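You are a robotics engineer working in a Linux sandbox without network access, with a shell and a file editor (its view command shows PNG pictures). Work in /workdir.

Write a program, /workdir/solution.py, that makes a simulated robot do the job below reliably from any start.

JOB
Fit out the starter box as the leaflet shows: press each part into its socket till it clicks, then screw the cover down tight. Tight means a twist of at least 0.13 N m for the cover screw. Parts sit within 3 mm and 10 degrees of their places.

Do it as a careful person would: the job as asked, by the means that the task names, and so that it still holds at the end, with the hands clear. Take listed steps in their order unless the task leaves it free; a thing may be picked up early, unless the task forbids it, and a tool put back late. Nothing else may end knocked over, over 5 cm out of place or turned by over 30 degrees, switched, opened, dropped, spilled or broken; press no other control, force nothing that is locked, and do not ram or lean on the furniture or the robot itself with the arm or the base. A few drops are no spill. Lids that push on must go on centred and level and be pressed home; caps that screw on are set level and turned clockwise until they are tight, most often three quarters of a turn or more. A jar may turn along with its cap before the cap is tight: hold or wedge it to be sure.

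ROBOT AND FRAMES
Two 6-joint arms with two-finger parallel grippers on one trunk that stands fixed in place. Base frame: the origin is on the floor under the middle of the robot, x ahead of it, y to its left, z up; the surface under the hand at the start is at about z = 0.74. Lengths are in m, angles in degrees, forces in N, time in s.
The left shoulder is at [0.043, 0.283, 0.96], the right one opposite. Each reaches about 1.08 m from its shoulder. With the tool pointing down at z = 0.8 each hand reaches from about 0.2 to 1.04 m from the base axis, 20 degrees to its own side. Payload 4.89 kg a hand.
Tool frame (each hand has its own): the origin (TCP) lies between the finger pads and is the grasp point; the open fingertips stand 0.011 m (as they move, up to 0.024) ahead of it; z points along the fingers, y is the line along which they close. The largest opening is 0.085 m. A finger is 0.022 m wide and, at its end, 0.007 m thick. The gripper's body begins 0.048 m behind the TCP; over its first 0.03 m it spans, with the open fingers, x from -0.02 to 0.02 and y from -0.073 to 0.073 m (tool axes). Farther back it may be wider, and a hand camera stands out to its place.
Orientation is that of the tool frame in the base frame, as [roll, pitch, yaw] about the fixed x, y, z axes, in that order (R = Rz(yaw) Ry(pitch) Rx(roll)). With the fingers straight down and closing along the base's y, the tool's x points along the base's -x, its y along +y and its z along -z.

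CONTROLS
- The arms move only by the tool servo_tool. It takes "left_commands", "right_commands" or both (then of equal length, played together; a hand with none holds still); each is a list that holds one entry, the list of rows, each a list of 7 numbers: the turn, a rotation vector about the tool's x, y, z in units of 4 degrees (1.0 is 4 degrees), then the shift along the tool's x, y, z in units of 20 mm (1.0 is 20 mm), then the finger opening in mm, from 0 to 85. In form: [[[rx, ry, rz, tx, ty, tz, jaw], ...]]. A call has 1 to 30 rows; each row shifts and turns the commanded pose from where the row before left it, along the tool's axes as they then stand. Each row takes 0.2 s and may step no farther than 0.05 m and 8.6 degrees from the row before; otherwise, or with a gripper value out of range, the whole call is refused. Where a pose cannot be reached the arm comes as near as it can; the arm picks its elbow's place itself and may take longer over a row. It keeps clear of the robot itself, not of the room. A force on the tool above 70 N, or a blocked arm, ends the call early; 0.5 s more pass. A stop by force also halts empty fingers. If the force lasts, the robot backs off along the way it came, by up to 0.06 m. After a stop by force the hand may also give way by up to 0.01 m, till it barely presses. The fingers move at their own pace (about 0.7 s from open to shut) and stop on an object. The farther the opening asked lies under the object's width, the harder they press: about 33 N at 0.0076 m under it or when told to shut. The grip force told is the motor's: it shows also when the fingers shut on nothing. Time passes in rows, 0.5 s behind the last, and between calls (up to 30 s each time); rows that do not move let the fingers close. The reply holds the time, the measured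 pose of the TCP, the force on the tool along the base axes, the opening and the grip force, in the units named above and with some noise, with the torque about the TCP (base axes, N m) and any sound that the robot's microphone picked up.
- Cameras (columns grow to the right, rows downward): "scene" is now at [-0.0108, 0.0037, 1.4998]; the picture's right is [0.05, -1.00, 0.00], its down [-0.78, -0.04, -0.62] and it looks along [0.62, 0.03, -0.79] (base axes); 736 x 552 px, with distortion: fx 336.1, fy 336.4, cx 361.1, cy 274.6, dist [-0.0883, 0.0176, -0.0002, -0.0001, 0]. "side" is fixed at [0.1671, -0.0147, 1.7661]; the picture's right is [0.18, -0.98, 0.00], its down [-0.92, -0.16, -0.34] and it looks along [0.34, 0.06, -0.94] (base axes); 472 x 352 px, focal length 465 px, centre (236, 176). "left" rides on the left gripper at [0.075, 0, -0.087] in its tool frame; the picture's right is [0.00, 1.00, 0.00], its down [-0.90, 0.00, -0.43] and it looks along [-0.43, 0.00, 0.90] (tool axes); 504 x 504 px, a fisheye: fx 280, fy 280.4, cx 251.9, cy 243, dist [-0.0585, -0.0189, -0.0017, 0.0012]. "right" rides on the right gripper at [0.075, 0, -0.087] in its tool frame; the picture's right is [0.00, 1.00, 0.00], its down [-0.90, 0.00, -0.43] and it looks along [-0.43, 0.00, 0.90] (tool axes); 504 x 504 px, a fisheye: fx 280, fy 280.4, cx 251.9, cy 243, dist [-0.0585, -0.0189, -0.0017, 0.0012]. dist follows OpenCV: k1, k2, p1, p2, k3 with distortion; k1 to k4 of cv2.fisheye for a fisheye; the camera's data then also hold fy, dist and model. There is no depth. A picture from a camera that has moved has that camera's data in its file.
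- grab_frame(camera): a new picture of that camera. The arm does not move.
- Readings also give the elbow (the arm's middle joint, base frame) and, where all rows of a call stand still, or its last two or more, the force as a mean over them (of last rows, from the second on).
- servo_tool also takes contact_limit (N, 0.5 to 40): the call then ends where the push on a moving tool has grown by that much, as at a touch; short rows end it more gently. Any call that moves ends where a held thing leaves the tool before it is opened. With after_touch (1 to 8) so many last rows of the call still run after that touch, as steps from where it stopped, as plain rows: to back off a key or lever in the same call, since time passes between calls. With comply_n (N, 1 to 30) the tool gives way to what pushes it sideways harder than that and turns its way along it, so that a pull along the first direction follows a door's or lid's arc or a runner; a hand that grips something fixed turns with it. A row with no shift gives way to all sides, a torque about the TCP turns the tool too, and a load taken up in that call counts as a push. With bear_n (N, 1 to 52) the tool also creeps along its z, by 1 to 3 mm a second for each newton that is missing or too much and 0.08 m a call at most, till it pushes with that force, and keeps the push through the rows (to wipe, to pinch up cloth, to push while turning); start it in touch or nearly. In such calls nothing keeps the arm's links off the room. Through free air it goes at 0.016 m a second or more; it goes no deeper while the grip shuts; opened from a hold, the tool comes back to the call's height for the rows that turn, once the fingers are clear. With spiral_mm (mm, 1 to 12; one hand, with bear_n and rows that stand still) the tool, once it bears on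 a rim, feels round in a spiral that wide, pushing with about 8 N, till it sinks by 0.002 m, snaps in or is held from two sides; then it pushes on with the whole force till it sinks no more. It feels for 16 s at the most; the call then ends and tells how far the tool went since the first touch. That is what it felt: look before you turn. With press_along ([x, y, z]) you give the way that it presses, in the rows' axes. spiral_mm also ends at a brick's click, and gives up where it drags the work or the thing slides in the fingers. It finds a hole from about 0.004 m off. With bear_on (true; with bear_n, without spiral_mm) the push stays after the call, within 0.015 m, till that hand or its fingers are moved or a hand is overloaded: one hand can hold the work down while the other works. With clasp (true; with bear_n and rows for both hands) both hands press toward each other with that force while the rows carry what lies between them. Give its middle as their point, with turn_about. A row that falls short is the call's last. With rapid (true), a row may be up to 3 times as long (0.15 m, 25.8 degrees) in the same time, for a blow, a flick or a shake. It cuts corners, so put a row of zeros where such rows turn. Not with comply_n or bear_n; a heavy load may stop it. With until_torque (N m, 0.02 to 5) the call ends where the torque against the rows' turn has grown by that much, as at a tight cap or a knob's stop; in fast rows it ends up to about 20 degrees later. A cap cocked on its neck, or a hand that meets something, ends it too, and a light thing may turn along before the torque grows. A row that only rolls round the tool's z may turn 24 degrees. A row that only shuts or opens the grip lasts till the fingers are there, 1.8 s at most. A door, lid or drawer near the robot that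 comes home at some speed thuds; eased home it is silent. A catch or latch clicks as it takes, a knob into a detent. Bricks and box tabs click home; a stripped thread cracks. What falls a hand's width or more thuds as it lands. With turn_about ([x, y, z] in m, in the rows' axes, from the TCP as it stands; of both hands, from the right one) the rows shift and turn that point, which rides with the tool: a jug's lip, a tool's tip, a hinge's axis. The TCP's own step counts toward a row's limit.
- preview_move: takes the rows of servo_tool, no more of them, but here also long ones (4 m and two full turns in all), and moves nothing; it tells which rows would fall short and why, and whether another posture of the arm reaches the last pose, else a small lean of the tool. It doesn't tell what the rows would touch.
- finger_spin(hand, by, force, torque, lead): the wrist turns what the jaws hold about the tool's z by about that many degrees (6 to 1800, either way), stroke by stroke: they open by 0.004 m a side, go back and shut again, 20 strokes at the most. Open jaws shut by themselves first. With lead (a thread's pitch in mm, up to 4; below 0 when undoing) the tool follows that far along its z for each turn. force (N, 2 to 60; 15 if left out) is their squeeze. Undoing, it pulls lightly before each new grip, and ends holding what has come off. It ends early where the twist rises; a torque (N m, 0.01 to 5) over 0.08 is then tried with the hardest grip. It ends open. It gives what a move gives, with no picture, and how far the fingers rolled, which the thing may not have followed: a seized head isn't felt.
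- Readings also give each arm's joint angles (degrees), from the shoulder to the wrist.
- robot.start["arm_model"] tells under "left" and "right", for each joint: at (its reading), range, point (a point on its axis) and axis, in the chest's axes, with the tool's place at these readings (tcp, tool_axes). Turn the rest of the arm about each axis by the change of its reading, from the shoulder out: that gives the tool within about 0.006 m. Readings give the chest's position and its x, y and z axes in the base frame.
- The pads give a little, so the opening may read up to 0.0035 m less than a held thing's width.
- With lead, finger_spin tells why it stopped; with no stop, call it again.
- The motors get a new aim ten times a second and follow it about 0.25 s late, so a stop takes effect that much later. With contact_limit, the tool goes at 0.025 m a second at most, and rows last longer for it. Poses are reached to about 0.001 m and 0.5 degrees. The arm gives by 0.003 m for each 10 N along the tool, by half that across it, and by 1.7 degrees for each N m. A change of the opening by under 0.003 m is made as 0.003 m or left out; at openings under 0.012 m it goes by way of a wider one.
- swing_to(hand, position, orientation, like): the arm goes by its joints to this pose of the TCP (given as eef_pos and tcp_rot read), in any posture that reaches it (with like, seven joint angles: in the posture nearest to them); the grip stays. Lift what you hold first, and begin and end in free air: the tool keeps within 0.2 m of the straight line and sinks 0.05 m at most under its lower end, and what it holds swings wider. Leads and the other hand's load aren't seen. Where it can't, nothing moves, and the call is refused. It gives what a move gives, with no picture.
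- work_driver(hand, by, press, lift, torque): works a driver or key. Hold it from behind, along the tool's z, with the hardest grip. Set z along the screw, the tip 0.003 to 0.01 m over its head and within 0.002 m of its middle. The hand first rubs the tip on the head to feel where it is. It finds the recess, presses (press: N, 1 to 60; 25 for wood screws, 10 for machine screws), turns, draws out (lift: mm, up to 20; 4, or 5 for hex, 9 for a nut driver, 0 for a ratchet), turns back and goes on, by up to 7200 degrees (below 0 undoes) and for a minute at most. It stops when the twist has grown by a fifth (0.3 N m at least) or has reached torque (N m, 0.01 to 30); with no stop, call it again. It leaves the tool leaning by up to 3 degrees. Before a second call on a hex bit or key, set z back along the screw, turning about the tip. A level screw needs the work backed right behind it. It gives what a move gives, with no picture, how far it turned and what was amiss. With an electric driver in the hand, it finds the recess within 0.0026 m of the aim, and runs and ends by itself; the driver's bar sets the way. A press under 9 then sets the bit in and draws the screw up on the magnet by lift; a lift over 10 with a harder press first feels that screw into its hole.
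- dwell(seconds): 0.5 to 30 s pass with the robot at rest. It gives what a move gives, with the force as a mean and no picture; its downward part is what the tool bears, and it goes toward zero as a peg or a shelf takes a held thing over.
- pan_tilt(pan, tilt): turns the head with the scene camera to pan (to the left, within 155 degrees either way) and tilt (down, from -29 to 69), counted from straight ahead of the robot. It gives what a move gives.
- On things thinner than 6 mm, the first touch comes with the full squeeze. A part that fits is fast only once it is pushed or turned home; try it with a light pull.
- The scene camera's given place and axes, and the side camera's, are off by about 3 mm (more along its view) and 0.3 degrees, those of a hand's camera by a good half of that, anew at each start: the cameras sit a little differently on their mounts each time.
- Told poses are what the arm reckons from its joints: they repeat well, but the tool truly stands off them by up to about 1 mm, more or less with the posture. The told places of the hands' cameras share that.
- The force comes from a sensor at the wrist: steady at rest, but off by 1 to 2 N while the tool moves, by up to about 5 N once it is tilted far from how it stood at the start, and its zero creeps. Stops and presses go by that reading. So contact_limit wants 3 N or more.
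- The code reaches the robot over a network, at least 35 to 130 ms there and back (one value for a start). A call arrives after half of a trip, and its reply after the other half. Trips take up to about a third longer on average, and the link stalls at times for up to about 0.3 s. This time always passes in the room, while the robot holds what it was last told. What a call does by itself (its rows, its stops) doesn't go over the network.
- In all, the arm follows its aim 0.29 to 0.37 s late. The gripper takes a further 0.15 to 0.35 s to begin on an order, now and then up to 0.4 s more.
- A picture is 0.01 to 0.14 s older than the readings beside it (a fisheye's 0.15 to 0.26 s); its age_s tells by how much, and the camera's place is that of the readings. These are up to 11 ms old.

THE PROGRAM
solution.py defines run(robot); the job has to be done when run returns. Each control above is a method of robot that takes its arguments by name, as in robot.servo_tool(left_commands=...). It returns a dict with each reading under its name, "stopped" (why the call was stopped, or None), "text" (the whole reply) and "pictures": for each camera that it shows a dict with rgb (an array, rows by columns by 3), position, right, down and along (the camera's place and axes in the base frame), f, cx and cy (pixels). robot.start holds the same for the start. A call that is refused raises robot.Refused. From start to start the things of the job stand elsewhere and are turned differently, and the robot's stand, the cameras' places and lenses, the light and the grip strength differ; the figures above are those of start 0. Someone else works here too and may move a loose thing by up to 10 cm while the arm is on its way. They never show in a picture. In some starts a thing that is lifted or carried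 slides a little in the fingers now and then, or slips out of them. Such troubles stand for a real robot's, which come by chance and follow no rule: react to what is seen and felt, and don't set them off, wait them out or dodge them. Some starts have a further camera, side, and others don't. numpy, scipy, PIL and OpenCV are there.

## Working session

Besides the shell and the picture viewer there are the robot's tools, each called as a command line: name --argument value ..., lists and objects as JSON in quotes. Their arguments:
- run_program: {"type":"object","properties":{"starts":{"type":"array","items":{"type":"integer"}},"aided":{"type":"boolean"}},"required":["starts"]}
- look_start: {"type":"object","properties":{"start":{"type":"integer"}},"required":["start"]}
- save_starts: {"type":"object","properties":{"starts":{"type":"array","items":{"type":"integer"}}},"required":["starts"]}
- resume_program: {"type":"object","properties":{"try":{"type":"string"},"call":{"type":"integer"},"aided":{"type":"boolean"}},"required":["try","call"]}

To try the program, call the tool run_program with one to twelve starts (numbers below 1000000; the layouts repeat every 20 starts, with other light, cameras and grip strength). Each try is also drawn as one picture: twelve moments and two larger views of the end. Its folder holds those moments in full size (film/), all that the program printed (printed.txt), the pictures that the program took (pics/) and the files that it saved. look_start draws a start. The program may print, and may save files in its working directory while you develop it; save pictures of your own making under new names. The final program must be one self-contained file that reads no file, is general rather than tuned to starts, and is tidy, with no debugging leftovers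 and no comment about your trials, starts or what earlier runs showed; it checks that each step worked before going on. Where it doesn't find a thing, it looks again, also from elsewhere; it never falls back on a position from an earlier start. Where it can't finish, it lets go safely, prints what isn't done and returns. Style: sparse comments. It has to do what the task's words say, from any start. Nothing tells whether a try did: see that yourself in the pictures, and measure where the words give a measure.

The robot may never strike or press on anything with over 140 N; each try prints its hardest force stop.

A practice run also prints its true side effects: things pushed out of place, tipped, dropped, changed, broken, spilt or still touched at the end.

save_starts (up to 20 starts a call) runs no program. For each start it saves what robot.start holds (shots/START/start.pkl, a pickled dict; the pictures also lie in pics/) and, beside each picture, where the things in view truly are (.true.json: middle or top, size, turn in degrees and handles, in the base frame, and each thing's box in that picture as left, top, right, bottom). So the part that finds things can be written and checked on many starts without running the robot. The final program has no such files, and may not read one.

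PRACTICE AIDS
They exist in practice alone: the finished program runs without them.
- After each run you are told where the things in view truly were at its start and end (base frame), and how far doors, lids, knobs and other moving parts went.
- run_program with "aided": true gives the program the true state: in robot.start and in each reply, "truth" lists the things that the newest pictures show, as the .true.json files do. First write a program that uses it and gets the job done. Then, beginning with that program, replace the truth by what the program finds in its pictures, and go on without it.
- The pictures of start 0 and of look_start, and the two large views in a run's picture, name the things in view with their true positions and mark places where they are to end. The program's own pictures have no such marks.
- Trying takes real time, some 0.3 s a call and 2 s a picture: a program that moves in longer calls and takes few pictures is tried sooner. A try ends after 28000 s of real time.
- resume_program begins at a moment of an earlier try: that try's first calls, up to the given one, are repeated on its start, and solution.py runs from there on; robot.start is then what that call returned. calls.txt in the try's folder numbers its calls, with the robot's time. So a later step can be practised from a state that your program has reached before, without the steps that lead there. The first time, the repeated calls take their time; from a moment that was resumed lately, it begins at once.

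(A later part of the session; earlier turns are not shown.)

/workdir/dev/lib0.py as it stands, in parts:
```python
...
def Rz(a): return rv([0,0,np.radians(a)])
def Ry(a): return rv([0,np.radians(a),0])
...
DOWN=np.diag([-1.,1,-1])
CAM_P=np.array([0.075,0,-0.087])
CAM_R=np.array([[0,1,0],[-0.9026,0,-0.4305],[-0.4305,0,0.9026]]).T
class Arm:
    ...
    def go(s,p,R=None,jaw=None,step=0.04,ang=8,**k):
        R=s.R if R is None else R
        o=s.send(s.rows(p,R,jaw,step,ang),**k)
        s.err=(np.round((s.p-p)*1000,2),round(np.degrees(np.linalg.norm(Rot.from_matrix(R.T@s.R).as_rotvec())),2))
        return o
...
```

run_program --starts '[3]' --aided true

```text
start 3: the program ran to its end; ended at 28 s after 22 calls; force stops 0; side effects: none; picture: runs/002_start3/film.png
truly, at the start (base frame, m): starter cover middle [0.57, 0.39, 0.798], turned 0.0 degrees; start capacitor middle [0.68, -0.223, 0.757], turned -78.0 degrees; air switch middle [0.656, -0.038, 0.771], turned -34.0 degrees; start relay middle [0.554, -0.254, 0.751], turned 55.0 degrees; surge module middle [0.68, 0.1, 0.766], turned -26.0 degrees; overload breaker middle [0.681, -0.107, 0.765], turned 5.0 degrees; red jumper middle [0.538, -0.022, 0.764], turned 15.0 degrees; yellow jumper middle [0.433, -0.115, 0.747], turned -160.0 degrees; green jumper middle [0.429, -0.214, 0.752], turned -172.0 degrees; cartridge fuse middle [0.57, -0.117, 0.768], turned 0.0 degrees; cartridge fuse middle [0.57, -0.171, 0.768], turned 0.0 degrees; cover screw middle [0.498, 0.292, 0.772], turned -90.0 degrees; cover screw middle [0.498, -0.01, 0.772], turned -90.0 degrees; starter base middle [0.545, 0.145, 0.793], turned -90.0 degrees; starter kit board middle [0.57, 0.145, 0.755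], turned -90.0 degrees; starter box leaflet middle [0.825, 0.185, 0.873], turned -92.0 degrees
truly, at the end (base frame, m): starter cover middle [0.57, 0.39, 0.798], turned 0.0 degrees; start capacitor middle [0.68, -0.225, 0.757], turned -86.0 degrees; air switch middle [0.656, -0.039, 0.771], turned -34.0 degrees; start relay middle [0.554, -0.254, 0.751], turned 55.0 degrees; surge module middle [0.68, 0.099, 0.766], turned -26.0 degrees; overload breaker middle [0.68, -0.107, 0.765], turned 5.0 degrees; red jumper middle [0.538, -0.022, 0.764], turned 15.0 degrees; yellow jumper middle [0.433, -0.115, 0.747], turned -160.0 degrees; green jumper middle [0.429, -0.214, 0.752], turned -172.0 degrees; cartridge fuse middle [0.57, -0.117, 0.768], turned 0.0 degrees; cartridge fuse middle [0.57, -0.172, 0.768], turned 0.0 degrees; cover screw middle [0.498, 0.292, 0.772], turned -90.0 degrees; cover screw middle [0.498, -0.011, 0.772], turned -90.0 degrees; starter base middle [0.544, 0.144, 0.793], turned -90.0 degrees; starter kit board middle [0.57, 0.145, 0.755], turned -90.0 degrees; starter box leaflet middle [0.825, 0.185, 0.873], turned -92.0 degrees
 0.0
left_joint angles: [-24.6, -16.0, 0.0, 117.3, 101.3, 89.7, -24.6]
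left_elbow: [-0.0441, 0.365, 1.3679]
right_eef_pos: [0.5107, -0.2313, 1.0916]
right_tcp_rot: [-180.0, 0.0, -179.9]
right_wrist_force: [0.4, -0.1, -0.2]
right_ft_torque: [0.02, 0.05, 0.0]
right_gripper_width: 0.0851
right_finger_force: 0.1
right_joint angles: [6.8, -2.6, 0.0, 100.0, 97.5, 90.0, 6.7]
right_elbow: [0.04, -0.415, 1.385]
left joints allow a turn about the tool's z of: [150.0, -200.0]
chest position: [0.0001, 0.0001, 0.96]
chest axes: [[1.0, 0.0001, 0.0], [-0.0001, 1.0, 0.0], [0.0, 0.0, 1.0]]
head pan, tilt: [11.5, 52.4]
{'stopped': <class 'NoneType'>, 'text': <class 'str'>, 'time': <class 'float'>, 'left_eef_pos': <class 'list'>, 'left_tcp_rot': <class 'list'>, 'left_wrist_force': <class 'list'>, 'left_ft_torque': <class 'list'>, 'left_gripper_width': <class 'float'>, 'left_finger_force': <class 'float'>, 'left_joint angles': <class 'list'>, 'left_elbow': <class 'list'>, 'right_eef_pos': <class 'list'>, 'right_tcp_rot': <class 'list'>, 'right_wrist_force': <class 'list'>, 'right_ft_torque': <class 'list'>, 'right_gripper_width': <class 'float'>, 'right_finger_force': <class 'float'>, 'right_joint angles': <class 'list'>, 'right_elbow': <class 'list'>, "left joints allow a turn about the tool's z of": <class 'list'>, 'chest position': <class 'list'>, 'chest axes': <class 'list'>, 'head pan, tilt': <class 'list'>, 'truth': <class 'list'>, 'pictures': <class 'dict'>}
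[]
[0.66595635 0.185      0.98328616] (array([ 0.14, -0.5 ,  0.31]), np.float64(0.18)) [42.0, 43.8, 0.0, 65.2, 135.7, 112.1, 36.9]
[0.76708544 0.085      0.9878787 ] (array([-0.09,  1.3 ,  0.52]), np.float64(0.13)) [31.8, 43.7, 0.0, 67.1, 143.1, 108.4, 26.5]
[0.76708544 0.205      0.9878787 ] (array([ 0.51, -0.5 , -0.28]), np.float64(0.13)) [38.8, 57.0, 0.0, 41.9, 129.1, 112.0, 32.9]
[0.76708544 0.325      0.9878787 ] (array([ -1.19, -46.8 ,  -0.78]), np.float64(0.14)) [42.6, 76.5, 0.0, 2.6, 107.8, 113.8, 36.5]
[0.72007413 0.285      0.90659255] (array([0.23, 0.7 , 0.91]), np.float64(0.28)) [43.1, 70.9, 0.0, 20.0, 110.2, 107.0, 40.0]
[0.72007413 0.085      0.90659255] (array([ 0.03,  0.1 , -0.09]), np.float64(0.35)) [31.9, 44.2, 0.0, 72.8, 139.2, 102.9, 29.1]
(array([ 0.4,  0.4, -0.2]), np.float64(0.39)) [38.3, 61.8, 0.0, 40.4, 86.6, 77.6, 36.5]
(array([-0.3, -0.2,  0.7]), np.float64(0.41)) [34.5, 53.0, 0.0, 57.3, 93.9, 79.1, 32.9]
(array([0.5, 0.2, 0.4]), np.float64(0.1)) [30.1, 46.6, 0.0, 69.3, 98.5, 80.2, 28.6]
```

```bash
cd /workdir; ls -R runs/002_start3 | head -60; cat runs/002_start3/calls.txt | cut -c1-200; head -c 5000 runs/002_start3/printed.txt | tail -c 1800; python3 - <<'E'
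import pickle,cv2,numpy as np,glob
f=glob.glob('runs/002_start3/**/e1.pkl',recursive=True)[0]
P=pickle.load(open(f,'rb'))
ims=[cv2.resize(p['rgb'][::-1,::-1,::-1],None,fx=2,fy=2,interpolation=cv2.INTER_CUBIC) for p in P]
cv2.imwrite('tmp/a.png',np.vstack([np.hstack([ims[3][300:900],ims[2][300:900]]),np.hstack([ims[4][300:900],ims[5][300:900]])]))
cv2.imwrite('tmp/b.png',np.hstack([ims[0],ims[1]]))
cv2.imwrite('tmp/c.png',np.hstack([ims[6],ims[8]]))
E
```

```text
runs/002_start3:
calls.txt
e1.pkl
film
film.png
pics
printed.txt
solution.py

runs/002_start3/film:
00_0s.png
01_0s.png
02_6s.png
03_6s.png
04_12s.png
05_12s.png
06_19s.png
07_19s.png
08_24s.png
09_24s.png
10_28s.png
11_28s.png

runs/002_start3/pics:
000_left.json
000_left.png
000_right.json
000_right.png
000_scene.json
000_scene.png
000_side.json
000_side.png
004_right.json
004_right.png
006_right.json
006_right.png
008_right.json
008_right.png
011_right.json
011_right.png
013_right.json
013_right.png
015_right.json
015_right.png
019_right.json
019_right.png
023_right.json
023_right.png
026_right.json
026_right.png
1 1.9 s servo_tool
2 5.9 s servo_tool
3 6.0 s grab_frame
4 8.4 s servo_tool
5 8.5 s grab_frame
6 10.7 s servo_tool
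7 10.8 s grab_frame
8 12.2 s servo_tool
9 12.3 s grab_frame
10 14.4 s servo_tool
11 14.6 s grab_frame
12 16.6 s servo_tool
13 16.8 s grab_frame
14 18.9 s servo_tool
15 20.4 s servo_tool
16 20.5 s grab_frame
17 22.6 s servo_tool
18 24.0 s servo_tool
19 24.1 s grab_frame
20 25.4 s servo_tool
21 27.6 s servo_tool
22 27.7 s grab_frame
e'>, 'text': <class 'str'>, 'time': <class 'float'>, 'left_eef_pos': <class 'list'>, 'left_tcp_rot': <class 'list'>, 'left_wrist_force': <class 'list'>, 'left_ft_torque': <class 'list'>, 'left_gripper_width': <class 'float'>, 'left_finger_force': <class 'float'>, 'left_joint angles': <class 'list'>, 'left_elbow': <class 'list'>, 'right_eef_pos': <class 'list'>, 'right_tcp_rot': <class 'list'>, 'right_wrist_force': <class 'list'>, 'right_ft_torque': <class 'list'>, 'right_gripper_width': <class 'float'>, 'right_finger_force': <class 'float'>, 'right_joint angles': <class 'list'>, 'right_elbow': <class 'list'>, "left joints allow a turn about the tool's z of": <class 'list'>, 'chest position': <class 'list'>, 'chest axes': <class 'list'>, 'head pan, tilt': <class 'list'>, 'truth': <class 'list'>, 'pictures': <class 'dict'>}
[]
[0.66595635 0.185      0.98328616] (array([ 0.14, -0.5 ,  0.31]), np.float64(0.18)) [42.0, 43.8, 0.0, 65.2, 135.7, 112.1, 36.9]
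[0.76708544 0.085      0.9878787 ] (array([-0.09,  1.3 ,  0.52]), np.float64(0.13)) [31.8, 43.7, 0.0, 67.1, 143.1, 108.4, 26.5]
[0.76708544 0.205      0.9878787 ] (array([ 0.51, -0.5 , -0.28]), np.float64(0.13)) [38.8, 57.0, 0.0, 41.9, 129.1, 112.0, 32.9]
[0.76708544 0.325      0.9878787 ] (array([ -1.19, -46.8 ,  -0.78]), np.float64(0.14)) [42.6, 76.5, 0.0, 2.6, 107.8, 113.8, 36.5]
[0.72007413 0.285      0.90659255] (array([0.23, 0.7 , 0.91]), np.float64(0.28)) [43.1, 70.9, 0.0, 20.0, 110.2, 107.0, 40.0]
[0.72007413 0.085      0.90659255] (array([ 0.03,  0.1 , -0.09]), np.float64(0.35)) [31.9, 44.2, 0.0, 72.8, 139.2, 102.9, 29.1]
(array([ 0.4,  0.4, -0.2]), np.float64(0.39)) [38.3, 61.8, 0.0, 40.4, 86.6, 77.6, 36.5]
(array([-0.3, -0.2,  0.7]), np.float64(0.41)) [34.5, 53.0, 0.0, 57.3, 93.9, 79.1, 32.9]
(array([0.5, 0.2, 0.
```

View /workdir/tmp/b.png

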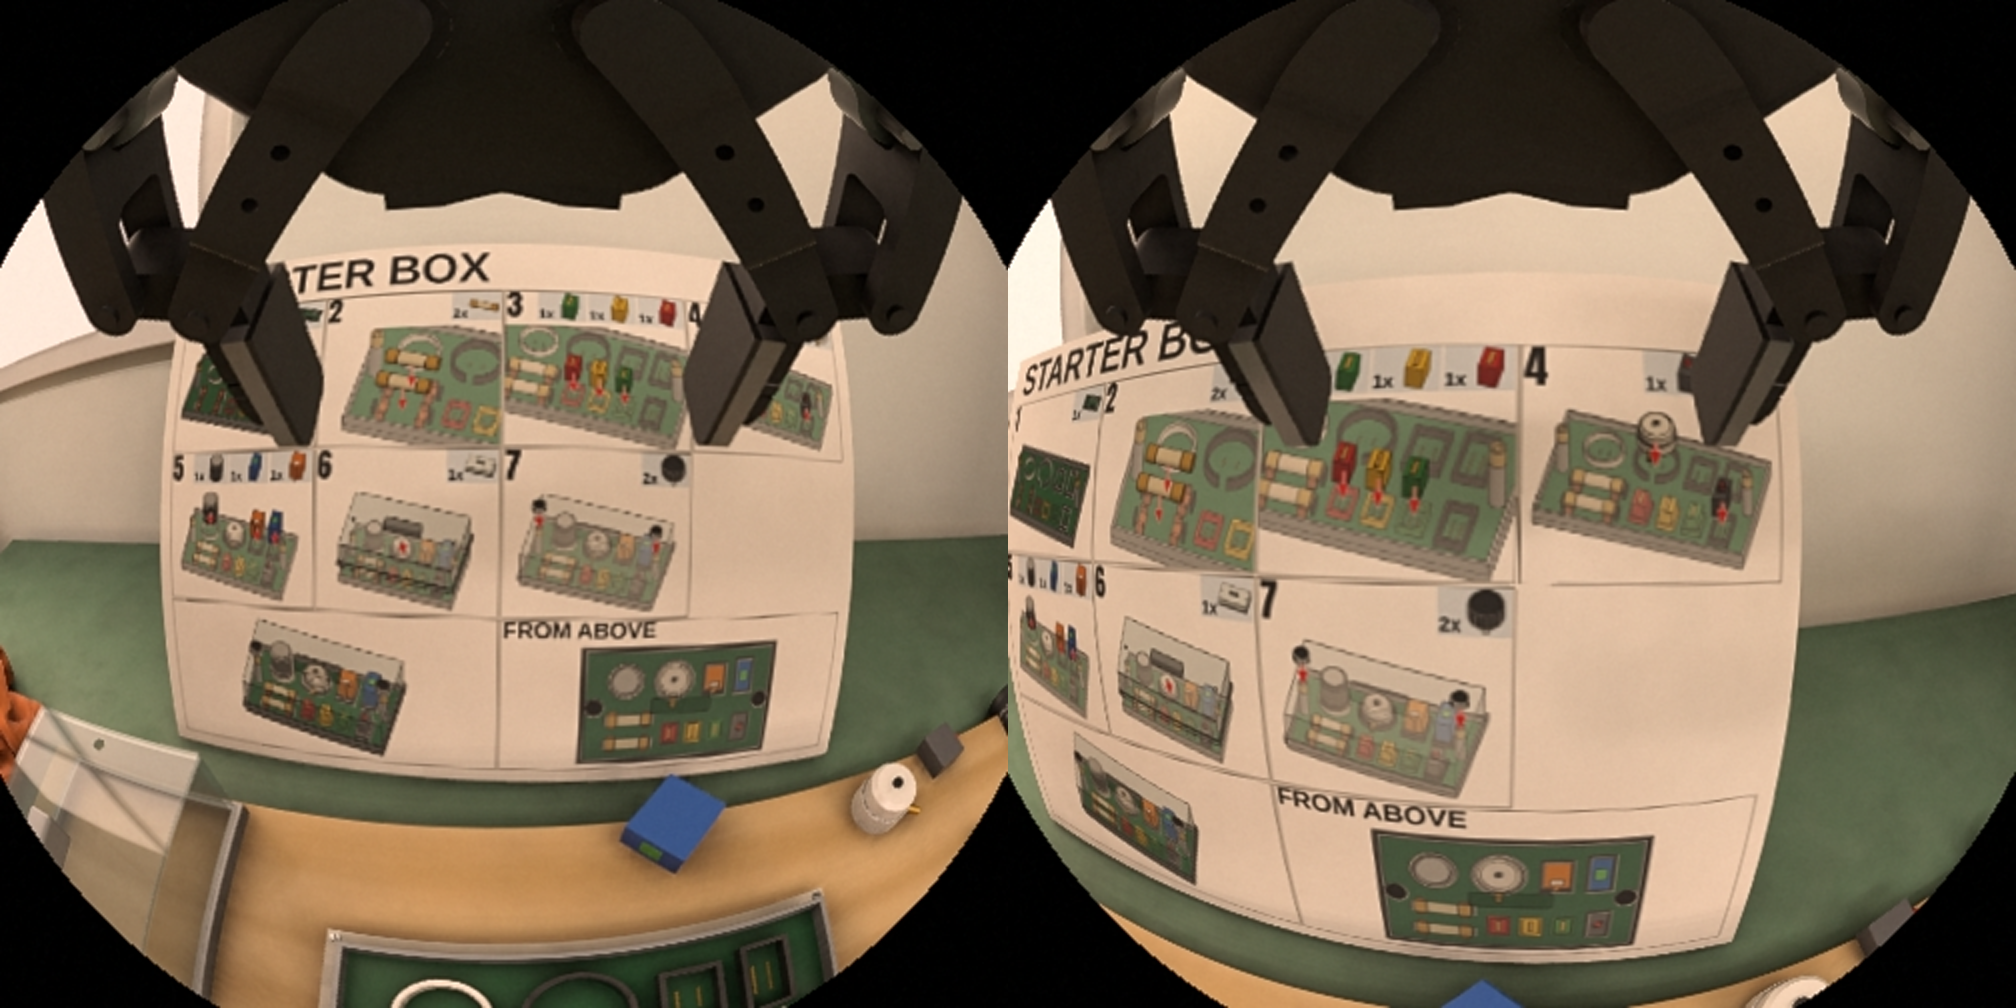

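View /workdir/tmp/a.png

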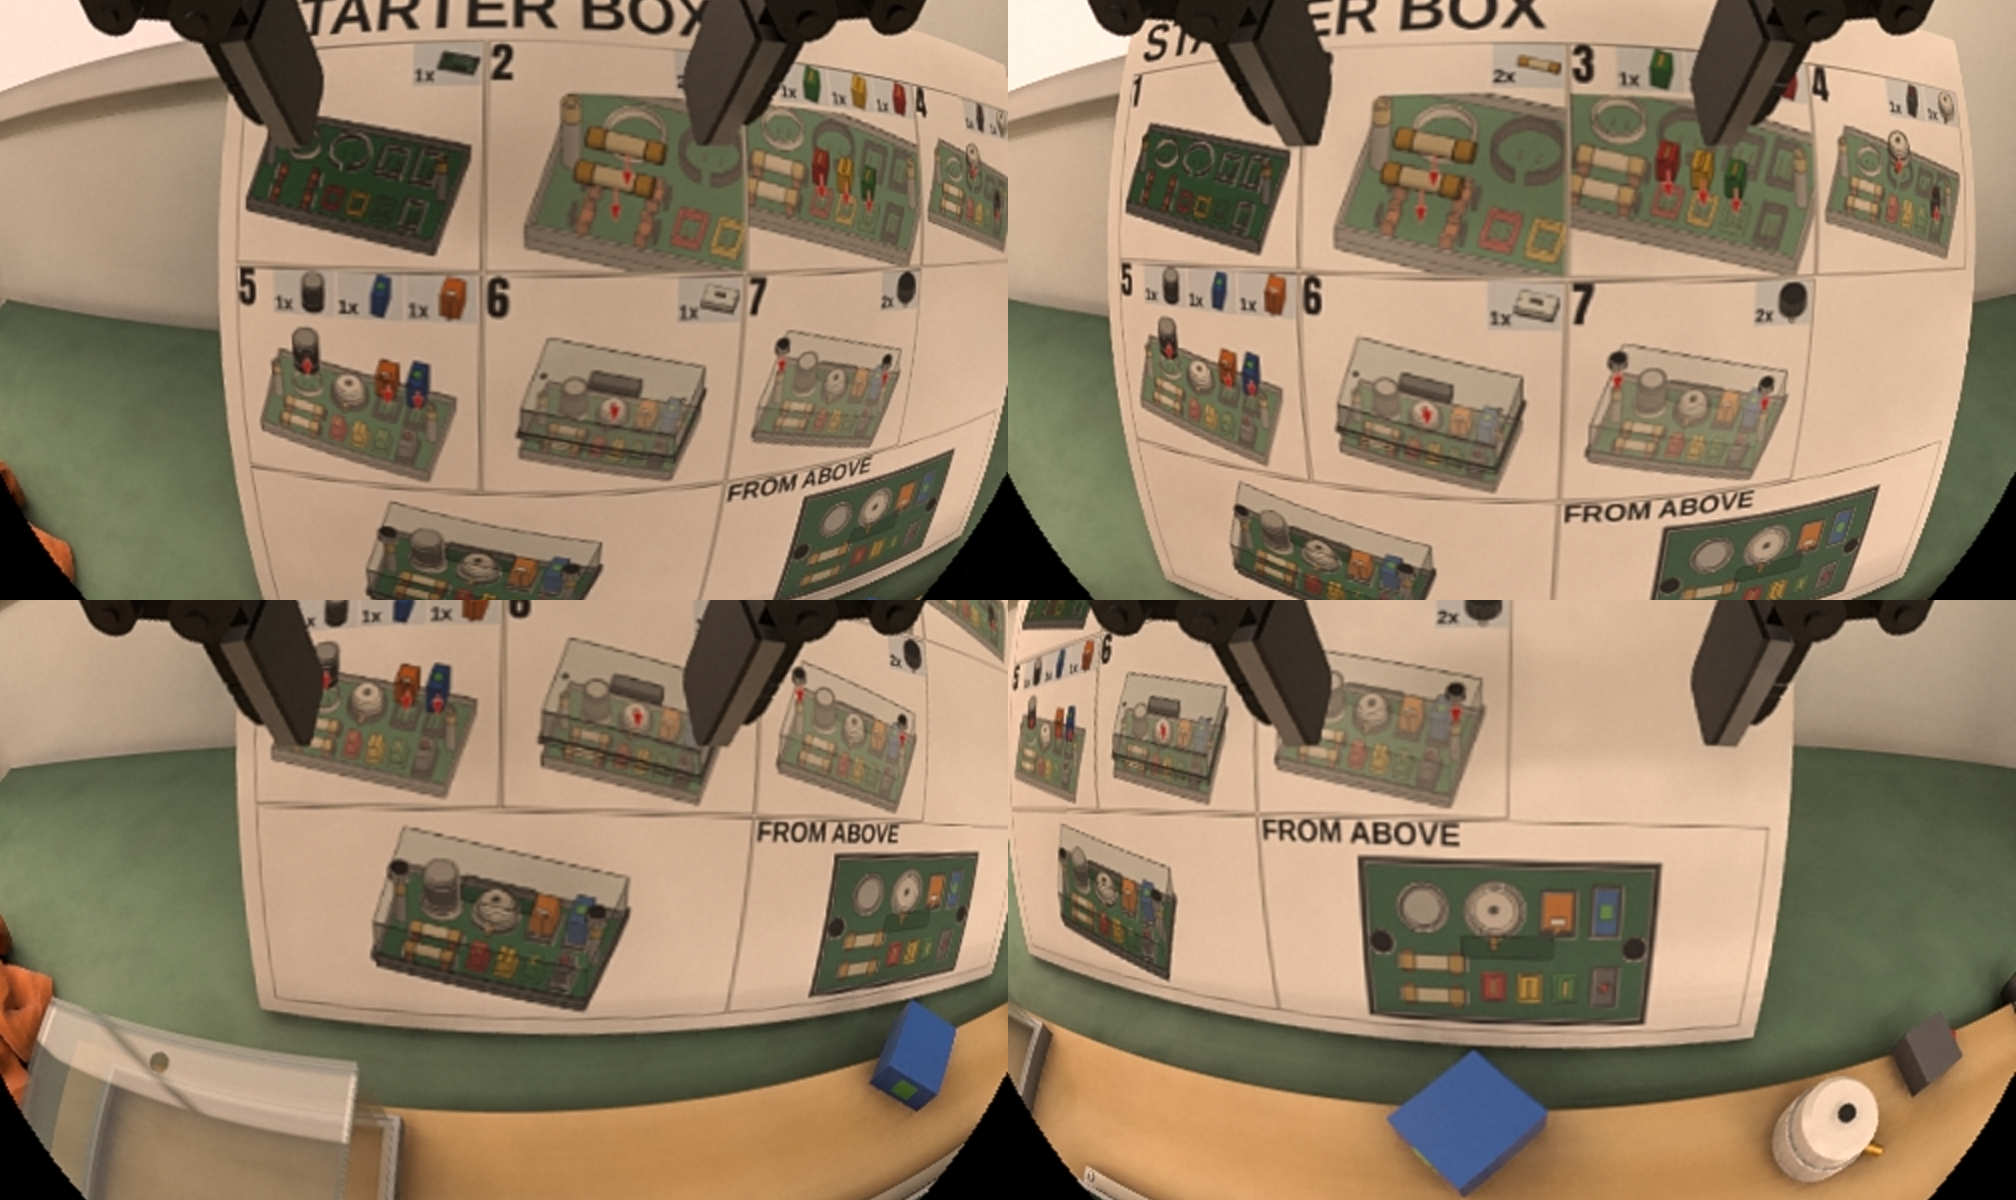

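View /workdir/tmp/c.png

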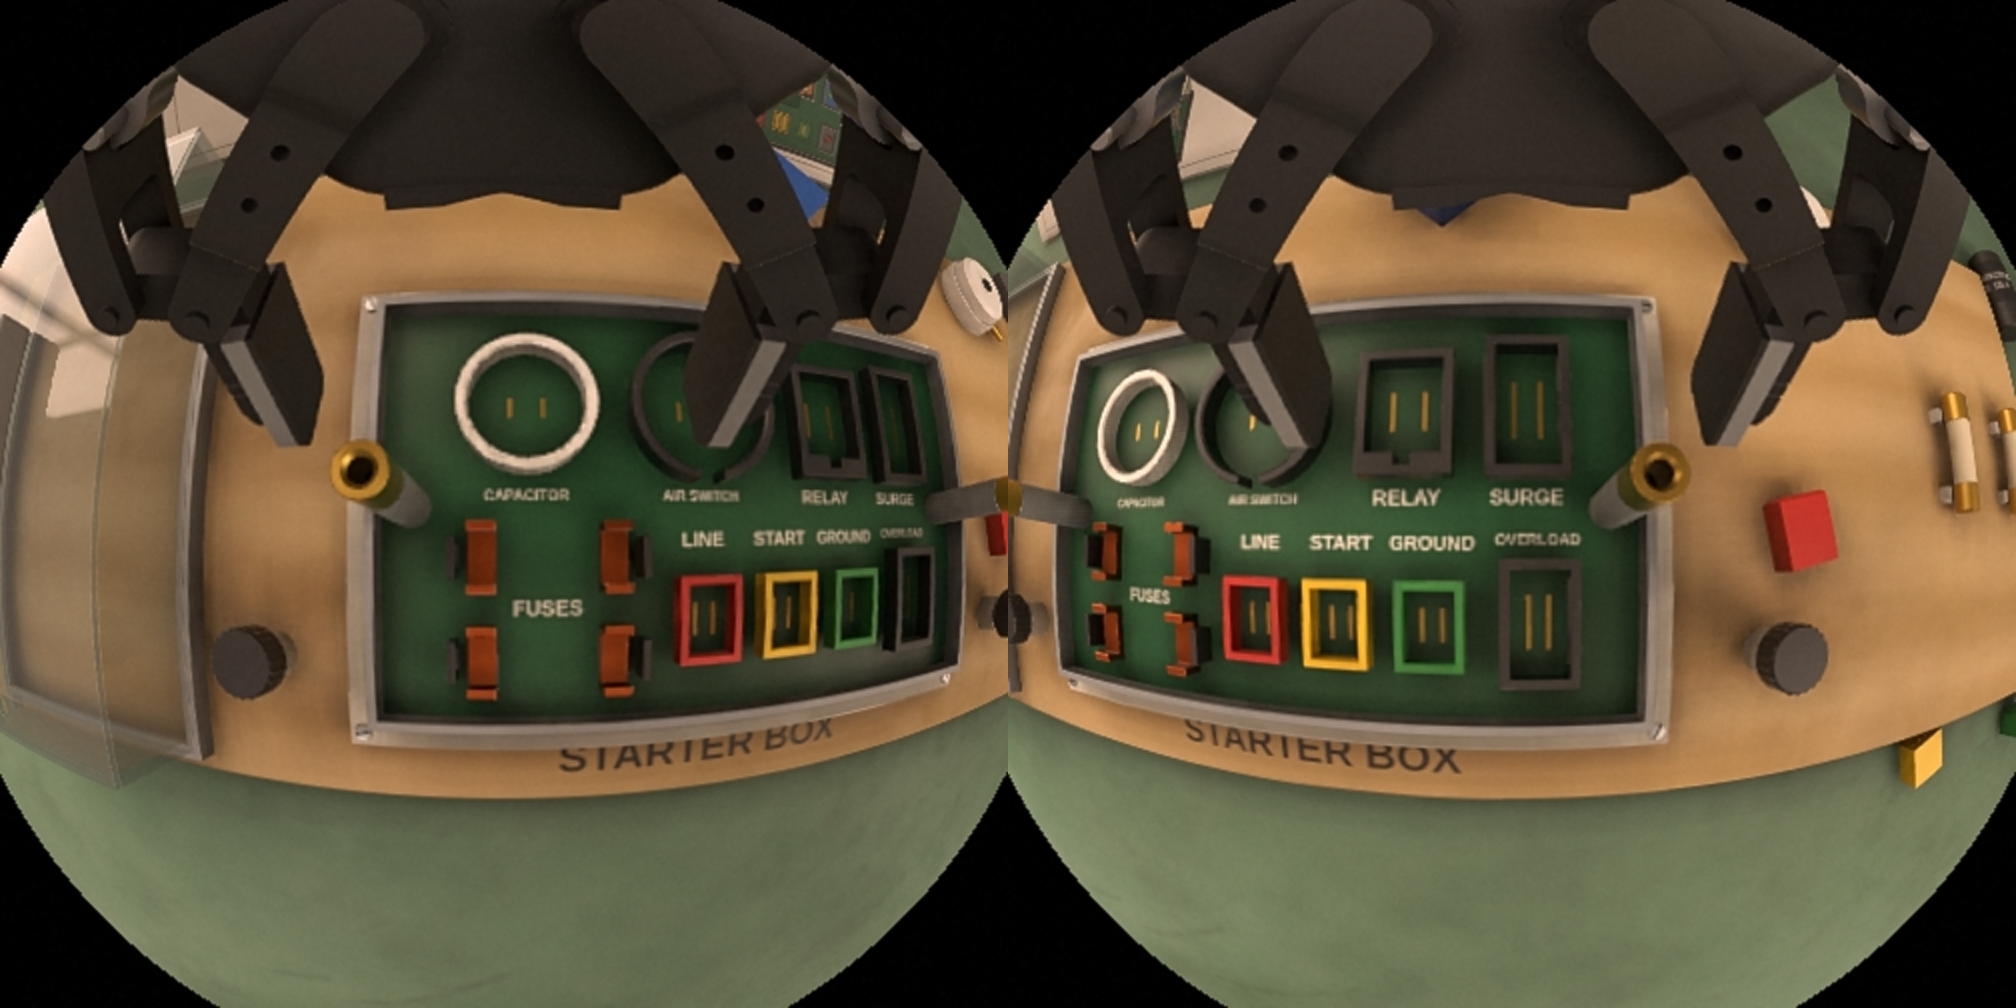

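View /workdir/runs/002_start3/film.png

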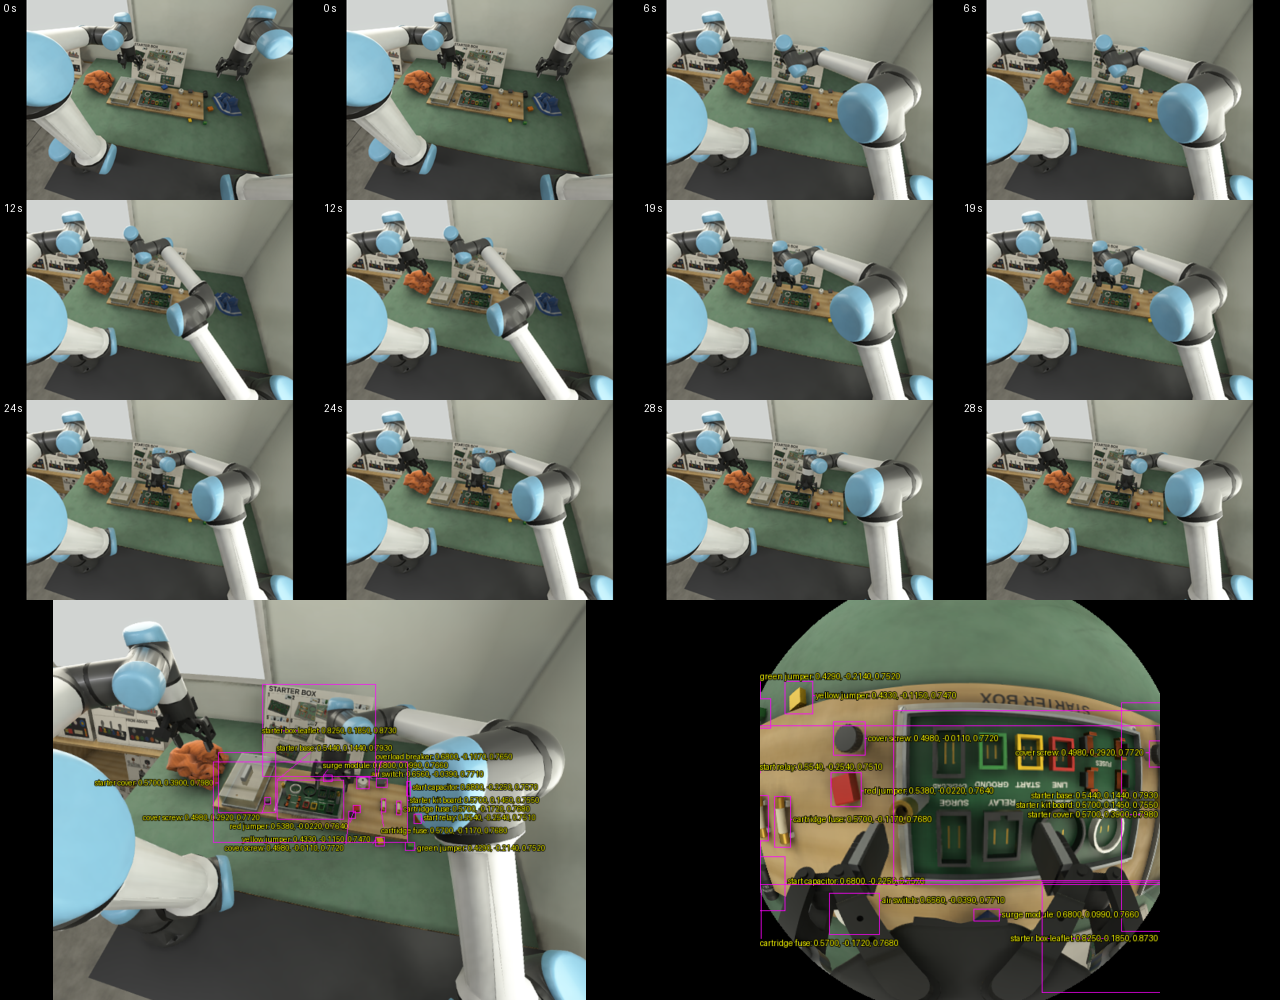

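```bash
cd /workdir; head -c 3000 runs/002_start3/printed.txt; cat shots/19/pics/000_right.true.json | head -c 1500; python3 - <<'E'
import pickle
for s in range(20):
    o=pickle.load(open(f'shots/{s}/start.pkl','rb'))
    print(s,o['left_eef_pos'],o['right_eef_pos'],o['right_tcp_rot'],o['chest position'],o['head pan, tilt'],list(o['pictures']),o['pictures']['right']['f'],o['pictures']['scene']['f'])
E
```

```text
[{'name': 'starter cover', 'centre': [0.57, 0.39, 0.798], 'size': [0.227, 0.137, 0.082], 'yaw': 0.0, 'tilt': 0, 'foot_top_z': [0.757, 0.839]}, {'name': 'start capacitor', 'centre': [0.68, -0.223, 0.757], 'size': [0.034, 0.034, 0.052], 'yaw': -78.0, 'tilt': 90, 'foot_top_z': [0.74, 0.774]}, {'name': 'air switch', 'centre': [0.656, -0.038, 0.771], 'size': [0.04, 0.053, 0.029], 'yaw': -34.0, 'tilt': 0, 'foot_top_z': [0.757, 0.786]}, {'name': 'start relay', 'centre': [0.554, -0.254, 0.751], 'size': [0.022, 0.032, 0.037], 'yaw': 55.0, 'tilt': 90, 'foot_top_z': [0.74, 0.762]}, {'name': 'surge module', 'centre': [0.68, 0.1, 0.766], 'size': [0.018, 0.036, 0.042], 'yaw': -26.0, 'tilt': 90, 'foot_top_z': [0.757, 0.775]}, {'name': 'overload breaker', 'centre': [0.681, -0.107, 0.765], 'size': [0.016, 0.03, 0.038], 'yaw': 5.0, 'tilt': 90, 'foot_top_z': [0.757, 0.773]}, {'name': 'red jumper', 'centre': [0.538, -0.022, 0.764], 'size': [0.014, 0.02, 0.024], 'yaw': 15.0, 'tilt': 90, 'foot_top_z': [0.757, 0.771]}, {'name': 'yellow jumper', 'centre': [0.433, -0.115, 0.747], 'size': [0.014, 0.02, 0.024], 'yaw': -160.0, 'tilt': 90, 'foot_top_z': [0.74, 0.754]}, {'name': 'green jumper', 'centre': [0.429, -0.214, 0.752], 'size': [0.014, 0.02, 0.024], 'yaw': -172.0, 'tilt': 0, 'foot_top_z': [0.74, 0.764]}, {'name': 'cartridge fuse', 'centre': [0.57, -0.117, 0.768], 'size': [0.051, 0.014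, 0.014], 'yaw': 0.0, 'tilt': 0, 'foot_top_z': [0.761, 0.775]}, {'name': 'cartridge fuse', 'centre': [0.57, -0.171, 0.768], 'size': [0.051, 0.014, 0.014], 'yaw': 0.0, 'tilt': 0, 'foot_top_z': [0.761, 0.775]}, {'name': 'cover screw', 'centre': [0.498, 0.292, 0.772], 'size': [0.022, 0.022, 0.027], 'yaw': -90.0, 'tilt': 0, 'foot_top_z': [0.759, 0.786]}, {'name': 'cover screw', 'centre': [0.498, -0.01, 0.772], 'size': [0.022, 0.022, 0.027], 'yaw': -90.0, 'tilt': 0, 'foot_top_z': [0.759, 0.786]}, {'name': 'starter base', 'centre': [0.545, 0.145, 0.793], 'size': [0.22, 0.13, 0.072], 'yaw': -90.0, 'tilt': 0, 'foot_top_z': [0.757, 0.829]}, {'name': 'starter kit board', 'centre': [0.57, 0.145, 0.755], 'size': [0.7, 0.24, 0.03], 'yaw': -90.0, 'tilt': 0, 'foot_top_z': [0.74, 0.77]}, {'name': 'starter box leaflet', 'centre': [0.825, 0.185, 0.873], 'size': [0.42, 0.193, 0.265], 'yaw': -92.0, 'tilt': 0, 'foot_top_z': [0.74, 1.005]}]
(array([ 0.4,  0.3, -0.1]), np.float64(0.22))
time: 1.9
left_eef_pos: [0.4504, 0.4503, 1.0499]
left_tcp_rot: [-179.8, 0.2, -179.9]
left_wrist_force: [0.3, -0.3, 0.1]
left_ft_torque: [0.06, 0.04, 0.02]
left_gripper_width: 0.0851
left_finger_force: 0.0
left_joint angles: [-24.6, -16.0, 0.0, 117.3, 101.3, 89.7, -24.6]
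left_elbow: [-0.0441, 0.365, 1.3679]
right_eef_pos: [0.5107, -0.2313, 1.0916]
right_tcp_rot: [-180.0, 0.0, -179.9]
right_wrist_force: [0.4, -0.1, -0.2]
right_ft_torque: [0.02, 0.05, 0.0]
right_gripper_width: 0.0851
right_finger_force: 0.1
right_joint angles: [6.8, -2.6, 0.0, 100.0, 97.5, 90.0, 6.7]
right_elbow: [0.04, -0.415, 1.385]
left joints allow a turn about{"time_s": 0.0, "things": [{"name": "starter cover", "centre": [0.62, 0.39, 0.798], "size": [0.227, 0.137, 0.082], "yaw": 0.0, "tilt": 0, "foot_top_z": [0.757, 0.839], "box": [510, 156, 536, 242]}, {"name": "start capacitor", "centre": [0.718, 0.173, 0.774], "size": [0.034, 0.034, 0.052], "yaw": 122.0, "tilt": 90, "foot_top_z": [0.757, 0.791], "box": [489, 210, 509, 242]}, {"name": "air switch", "centre": [0.713, -0.109, 0.771], "size": [0.04, 0.053, 0.029], "yaw": -71.0, "tilt": 0, "foot_top_z": [0.757, 0.786], "box": [375, 195, 407, 234]}, {"name": "start relay", "centre": [0.723, -0.198, 0.768], "size": [0.022, 0.032, 0.037], "yaw": -99.0, "tilt": 90, "foot_top_z": [0.757, 0.779], "box": [312, 199, 347, 238]}, {"name": "surge module", "centre": [0.697, -0.028, 0.766], "size": [0.018, 0.036, 0.042], "yaw": 73.0, "tilt": 90, "foot_top_z": [0.757, 0.775], "box": [417, 186, 451, 225]}, {"name": "overload breaker", "centre": [0.648, -0.075, 0.765], "size": [0.016, 0.03, 0.038], "yaw": -179.0, "tilt": 90, "foot_top_z": [0.757, 0.773], "box": [402, 155, 429, 189]}, {"name": "red jumper", "centre": [0.49, 0.076, 0.756], "size": [0.014, 0.02, 0.024], "yaw": 180.0, "tilt": 56, "foot_top_z": [0.739, 0.773], "box": [466, 84, 487, 108]}, {"name": "yellow jumper", "centre": [0.459, -0.036, 0.747], "size": [0.014, 0.02, 0.024], "yaw": -137.0, "tilt": 90, "foot_top_z": [0.74, 0.754], "box": [413, 41, 443, 72]}, {"name": "green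 jumper", "centre": [0.474, 0.006, 0.752], "size": [0.014, 0.020 [0.5121, 0.2281, 1.0285] [0.5586, -0.2374, 1.0106] [-180.0, 0.0, -179.9] [0.0, 0.0, 0.9599] [2.8, 51.8] ['scene', 'right', 'left', 'side'] 280.0 336.1
1 [0.5343, 0.1702, 1.0658] [0.5266, -0.3774, 1.0145] [-179.9, 0.0, -180.0] [0.0001, 0.0, 0.96] [0.1, 52.1] ['scene', 'right', 'left', 'side'] 280.0 340.2
2 [0.5493, 0.1147, 1.0599] [0.498, -0.3722, 1.0831] [180.0, 0.0, 180.0] [-0.0001, 0.0, 0.9599] [-6.9, 45.8] ['scene', 'right', 'left', 'side'] 280.0 427.2
3 [0.5721, 0.2967, 1.0098] [0.5106, -0.2314, 1.0916] [-180.0, 0.0, -179.9] [0.0001, 0.0001, 0.96] [11.5, 52.4] ['scene', 'right', 'left', 'side'] 280.0 353.2
4 [0.6006, 0.1842, 1.0663] [0.6863, -0.3531, 1.0466] [-179.8, 0.1, -179.9] [-0.0, -0.0, 0.9601] [8.6, 47.6] ['scene', 'right', 'left', 'side'] 280.0 378.8
5 [0.5589, 0.0438, 1.0339] [0.4908, -0.3601, 1.0346] [180.0, 0.0, -179.9] [0.0002, 0.0, 0.96] [-5.7, 50.4] ['scene', 'right', 'left', 'side'] 280.0 398.4
6 [0.5418, 0.1435, 1.0976] [0.644, -0.3986, 1.0271] [-180.0, 0.0, -180.0] [0.0, -0.0, 0.9604] [6.6, 50.7] ['scene', 'right', 'left', 'side'] 280.0 344.6
7 [0.6464, 0.241, 1.0857] [0.7106, -0.3277, 1.0174] [180.0, 0.0, -179.9] [0.0001, -0.0001, 0.9599] [5.5, 52.6] ['scene', 'right', 'left', 'side'] 280.0 424.4
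8 [0.5373, 0.1589, 1.0499] [0.63, -0.392, 1.01] [-180.0, 0.0, 180.0] [0.0, -0.0001, 0.9599] [-4.2, 51.7] ['scene', 'right', 'left', 'side'] 280.0 426.8
9 [0.6183, 0.2055, 1.0117] [0.703, -0.3515, 1.0446] [-179.8, 0.0, -179.9] [0.0, -0.0001, 0.9602] [0.3, 49.3] ['scene', 'right', 'left', 'side'] 280.0 398.1
10 [0.5479, 0.1191, 1.0476] [0.6424, -0.3304, 1.0336] [179.9, 0.2, -179.8] [0.0001, -0.0001, 0.96] [0.7, 51.8] ['scene', 'right', 'left', 'side'] 280.0 382.8
11 [0.5484, 0.1169, 1.0115] [0.6451, -0.4156, 1.0705] [179.9, 0.0, -179.8] [0.0, -0.0001, 0.96] [1.0, 53.2] ['scene', 'right', 'left', 'side'] 280.0 425.6
12 [0.5517, 0.101, 1.0052] [0.6549, -0.4601, 1.0289] [-180.0, 0.0, -180.0] [-0.0, 0.0002, 0.9599] [-5.9, 51.2] ['scene', 'right', 'left', 'side'] 280.0 328.2
13 [0.5346, 0.1668, 1.0363] [0.5061, -0.2408, 1.0192] [180.0, -0.1, 180.0] [-0.0, 0.0, 0.9599] [1.8, 48.4] ['scene', 'right', 'left', 'side'] 280.0 355.6
14 [0.6463, 0.0352, 0.997] [0.6526, -0.442, 1.047] [179.9, 0.0, 180.0] [-0.0, -0.0001, 0.96] [-4.2, 48.2] ['scene', 'right', 'left', 'side'] 280.0 426.3
15 [0.5572, 0.0647, 1.1018] [0.6463, -0.449, 1.0322] [180.0, 0.1, -179.9] [0.0001, -0.0, 0.96] [-3.9, 50.3] ['scene', 'right', 'left', 'side'] 280.0 383.2
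16 [0.5365, 0.1645, 1.0891] [0.6006, -0.3432, 1.0423] [180.0, 0.0, -180.0] [0.0001, -0.0001, 0.96] [4.3, 52.4] ['scene', 'right', 'left', 'side'] 280.0 349.0
17 [0.555, 0.0795, 1.0253] [0.5192, -0.3798, 1.0076] [-180.0, -0.1, 179.8] [0.0003, 0.0001, 0.96] [-6.0, 50.0] ['scene', 'right', 'left', 'side'] 280.0 360.4
18 [0.4743, -0.0087, 1.1063] [0.4991, -0.4673, 1.0613] [179.9, 0.0, 179.9] [-0.0001, 0.0, 0.9599] [-5.6, 52.0] ['scene', 'right', 'left', 'side'] 280.0 404.3
19 [0.6876, 0.3936, 1.0166] [0.6771, -0.2977, 1.0054] [-180.0, 0.0, 180.0] [-0.0001, -0.0001, 0.9599] [11.1, 50.1] ['scene', 'right', 'left', 'side'] 280.0 370.8
```

```bash
cd /workdir; cat > dev/e2.py <<'E'
def run(robot):
    A=Arm(robot,'right'); L=Arm(robot,'left')
    L.go([0.45,0.5,1.05])
    T={t['name']:t for t in robot.start['truth']}
    b=np.array(T['starter base']['centre']); b[2]=0.77
    pics=[]
    def shot(tag):
        o=robot.grab_frame(camera='right'); p=o['pictures']['right']; p['tag']=tag; p['tp']=A.p.copy(); p['tR']=A.R.copy(); p['q']=A.q; p['truth']=o.get('truth'); p['chest']=(A.o['chest position'],A.o['chest axes']); pics.append(p)
        if len(pics)==1: print(o['text'], list(o))
    A.go(b+[0,0,0.15],DOWN)
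    for yaw in (0,-90,90):
        R=Rz(yaw)@DOWN
        A.go(b+[0,0,0.12],R)
        for tilt,dx,dy in ((0,0,0),(-25,0,0.05),(-25,0,-0.05),(20,0,0)):
            R=Rz(yaw)@DOWN@Ry(tilt)
            ax=R@CAM_R[:,2]
            tg=b+[dx,dy,0]
            p=tg-ax*0.17-R@CAM_P
            p[2]=max(p[2],0.85)
            A.go(p,R); robot.dwell(seconds=0.5); print(yaw,tilt,A.err,A.q); shot('base')
    A.go(b+[0,0,0.15],DOWN)
    for n in ('air switch','overload breaker','start capacitor','start relay','green jumper','yellow jumper','red jumper','surge module'):
        c=np.array(T[n]['centre'])
        for yaw in (0,-90,90):
            R=Rz(yaw)@DOWN@Ry(15)
            A.go(np.r_[A.p[:2],0.88]); A.go(np.r_[c[:2],0.88],R); A.go(np.r_[c[:2],0.85 if n in('red jumper','surge module') else 0.815],R); shot(n)
    pickle.dump(pics,open('e2.pkl','wb'))
E
cat dev/lib0.py dev/e2.py > solution.py
```

```text
(no output)
```

run_program --starts '[2]' --aided true

```text
start 2: the program ran to its end; ended at 184 s after 138 calls; force stops 0; side effects: none; picture: runs/003_start2/film.png
truly, at the start (base frame, m): starter cover middle [0.62, 0.24, 0.798], turned 0.0 degrees; start capacitor middle [0.606, -0.378, 0.757], turned 180.0 degrees; air switch middle [0.695, -0.211, 0.771], turned -127.0 degrees; start relay middle [0.727, -0.394, 0.751], turned 135.0 degrees; surge module middle [0.68, -0.309, 0.766], turned 121.0 degrees; overload breaker middle [0.778, -0.239, 0.748], turned 84.0 degrees; red jumper middle [0.455, -0.353, 0.747], turned 156.0 degrees; yellow jumper middle [0.543, -0.323, 0.764], turned -123.0 degrees; green jumper middle [0.587, -0.223, 0.764], turned -44.0 degrees; cartridge fuse middle [0.62, -0.267, 0.768], turned 0.0 degrees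; cartridge fuse middle [0.62, -0.321, 0.768], turned 0.0 degrees; cover screw middle [0.548, 0.142, 0.772], turned -90.0 degrees; cover screw middle [0.548, -0.16, 0.772], turned -90.0 degrees; starter base middle [0.595, -0.005, 0.793], turned -90.0 degrees; starter kit board middle [0.62, -0.005, 0.755], turned -90.0 degrees; shop towel middle [0.696, -0.532, 0.756], its own corners [[0.722, -0.554, 0.741], [0.756, -0.465, 0.772], [0.716, -0.425, 0.741], [0.598, -0.639, 0.741]], 27% lying open
truly, at the end (base frame, m): starter cover middle [0.62, 0.24, 0.798], turned 0.0 degrees; start capacitor middle [0.606, -0.378, 0.757], turned 180.0 degrees; air switch middle [0.695, -0.211, 0.771], turned -127.0 degrees; start relay middle [0.727, -0.394, 0.751], turned 135.0 degrees; surge module middle [0.68, -0.309, 0.766], turned 121.0 degrees; overload breaker middle [0.778, -0.239, 0.748], turned 84.0 degrees; red jumper middle [0.455, -0.353, 0.747], turned 156.0 degrees; yellow jumper middle [0.543, -0.323, 0.764], turned -123.0 degrees; green jumper middle [0.587, -0.223, 0.764], turned -44.0 degrees; cartridge fuse middle [0.62, -0.267, 0.768], turned 0.0 degrees; cartridge fuse middle [0.62, -0.321, 0.768], turned 0.0 degrees; cover screw middle [0.548, 0.142, 0.772], turned -90.0 degrees; cover screw middle [0.548, -0.16, 0.772], turned -90.0 degrees; shop towel middle [0.696, -0.532, 0.756], its own corners [[0.722, -0.554, 0.741], [0.756, -0.465, 0.772], [0.716, -0.425, 0.741], [0.598, -0.639, 0.741]], 27% lying open; starter base middle [0.595, -0.005, 0.793], turned -90.0 degrees; starter kit board middle [0.62, -0.005, 0.755], turned -90.0 degrees
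0 0 (array([0.09, 0.3 , 0.  ]), np.float64(0.1)) [26.3, 34.4, 0.0, 89.5, 123.8, 90.0, 26.3]
taken ['stopped', 'text', 'taken', 'truth', 'pictures']
0 -25 (array([ 0.53, -0.5 ,  0.7 ]), np.float64(0.28)) [36.2, 33.5, 0.0, 102.2, 156.6, 104.4, 33.6]
0 -25 (array([-0.47,  0.  , -0.1 ]), np.float64(0.45)) [27.6, 27.1, 0.0, 114.9, 164.7, 101.1, 25.3]
0 20 (array([ 0.47, -0.7 , -0.7 ]), np.float64(0.63)) [22.8, 44.9, 0.0, 68.1, 93.8, 82.6, 21.8]
-90 0 (array([-0.1 , -0.08, -0.4 ]), np.float64(0.28)) [26.2, 34.1, 0.0, 90.1, 124.1, 89.7, 116.2]
-90 -25 (array([-0.1 , -0.13, -0.7 ]), np.float64(0.26)) [38.3, 50.0, 0.0, 60.5, 94.0, 109.4, 131.3]
-90 -25 (array([0.6 , 0.57, 1.  ]), np.float64(0.26)) [32.1, 40.5, 0.0, 78.3, 104.7, 110.9, 124.8]
-90 20 (array([ 0.  , -0.57, -0.7 ]), np.float64(0.46)) [17.4, 29.8, 0.0, 102.3, 138.6, 71.2, 108.2]
90 0 (array([-0.7 , -0.01,  0.3 ]), np.float64(0.22)) [26.6, 34.2, 0.0, 89.9, 124.3, 90.0, -63.5]
90 -25 (array([0.7 , 0.13, 0.1 ]), np.float64(0.1)) [19.9, 32.7, 0.0, 99.5, 141.2, 66.7, -68.2]
90 -25 (array([ 0.6 , -0.47, -0.7 ]), np.float64(0.14)) [10.5, 27.2, 0.0, 108.1, 140.1, 65.4, -78.4]
90 20 (array([-0.4 ,  0.17,  0.  ]), np.float64(0.28)) [34.0, 42.7, 0.0, 73.9, 104.7, 106.5, -54.3]
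```

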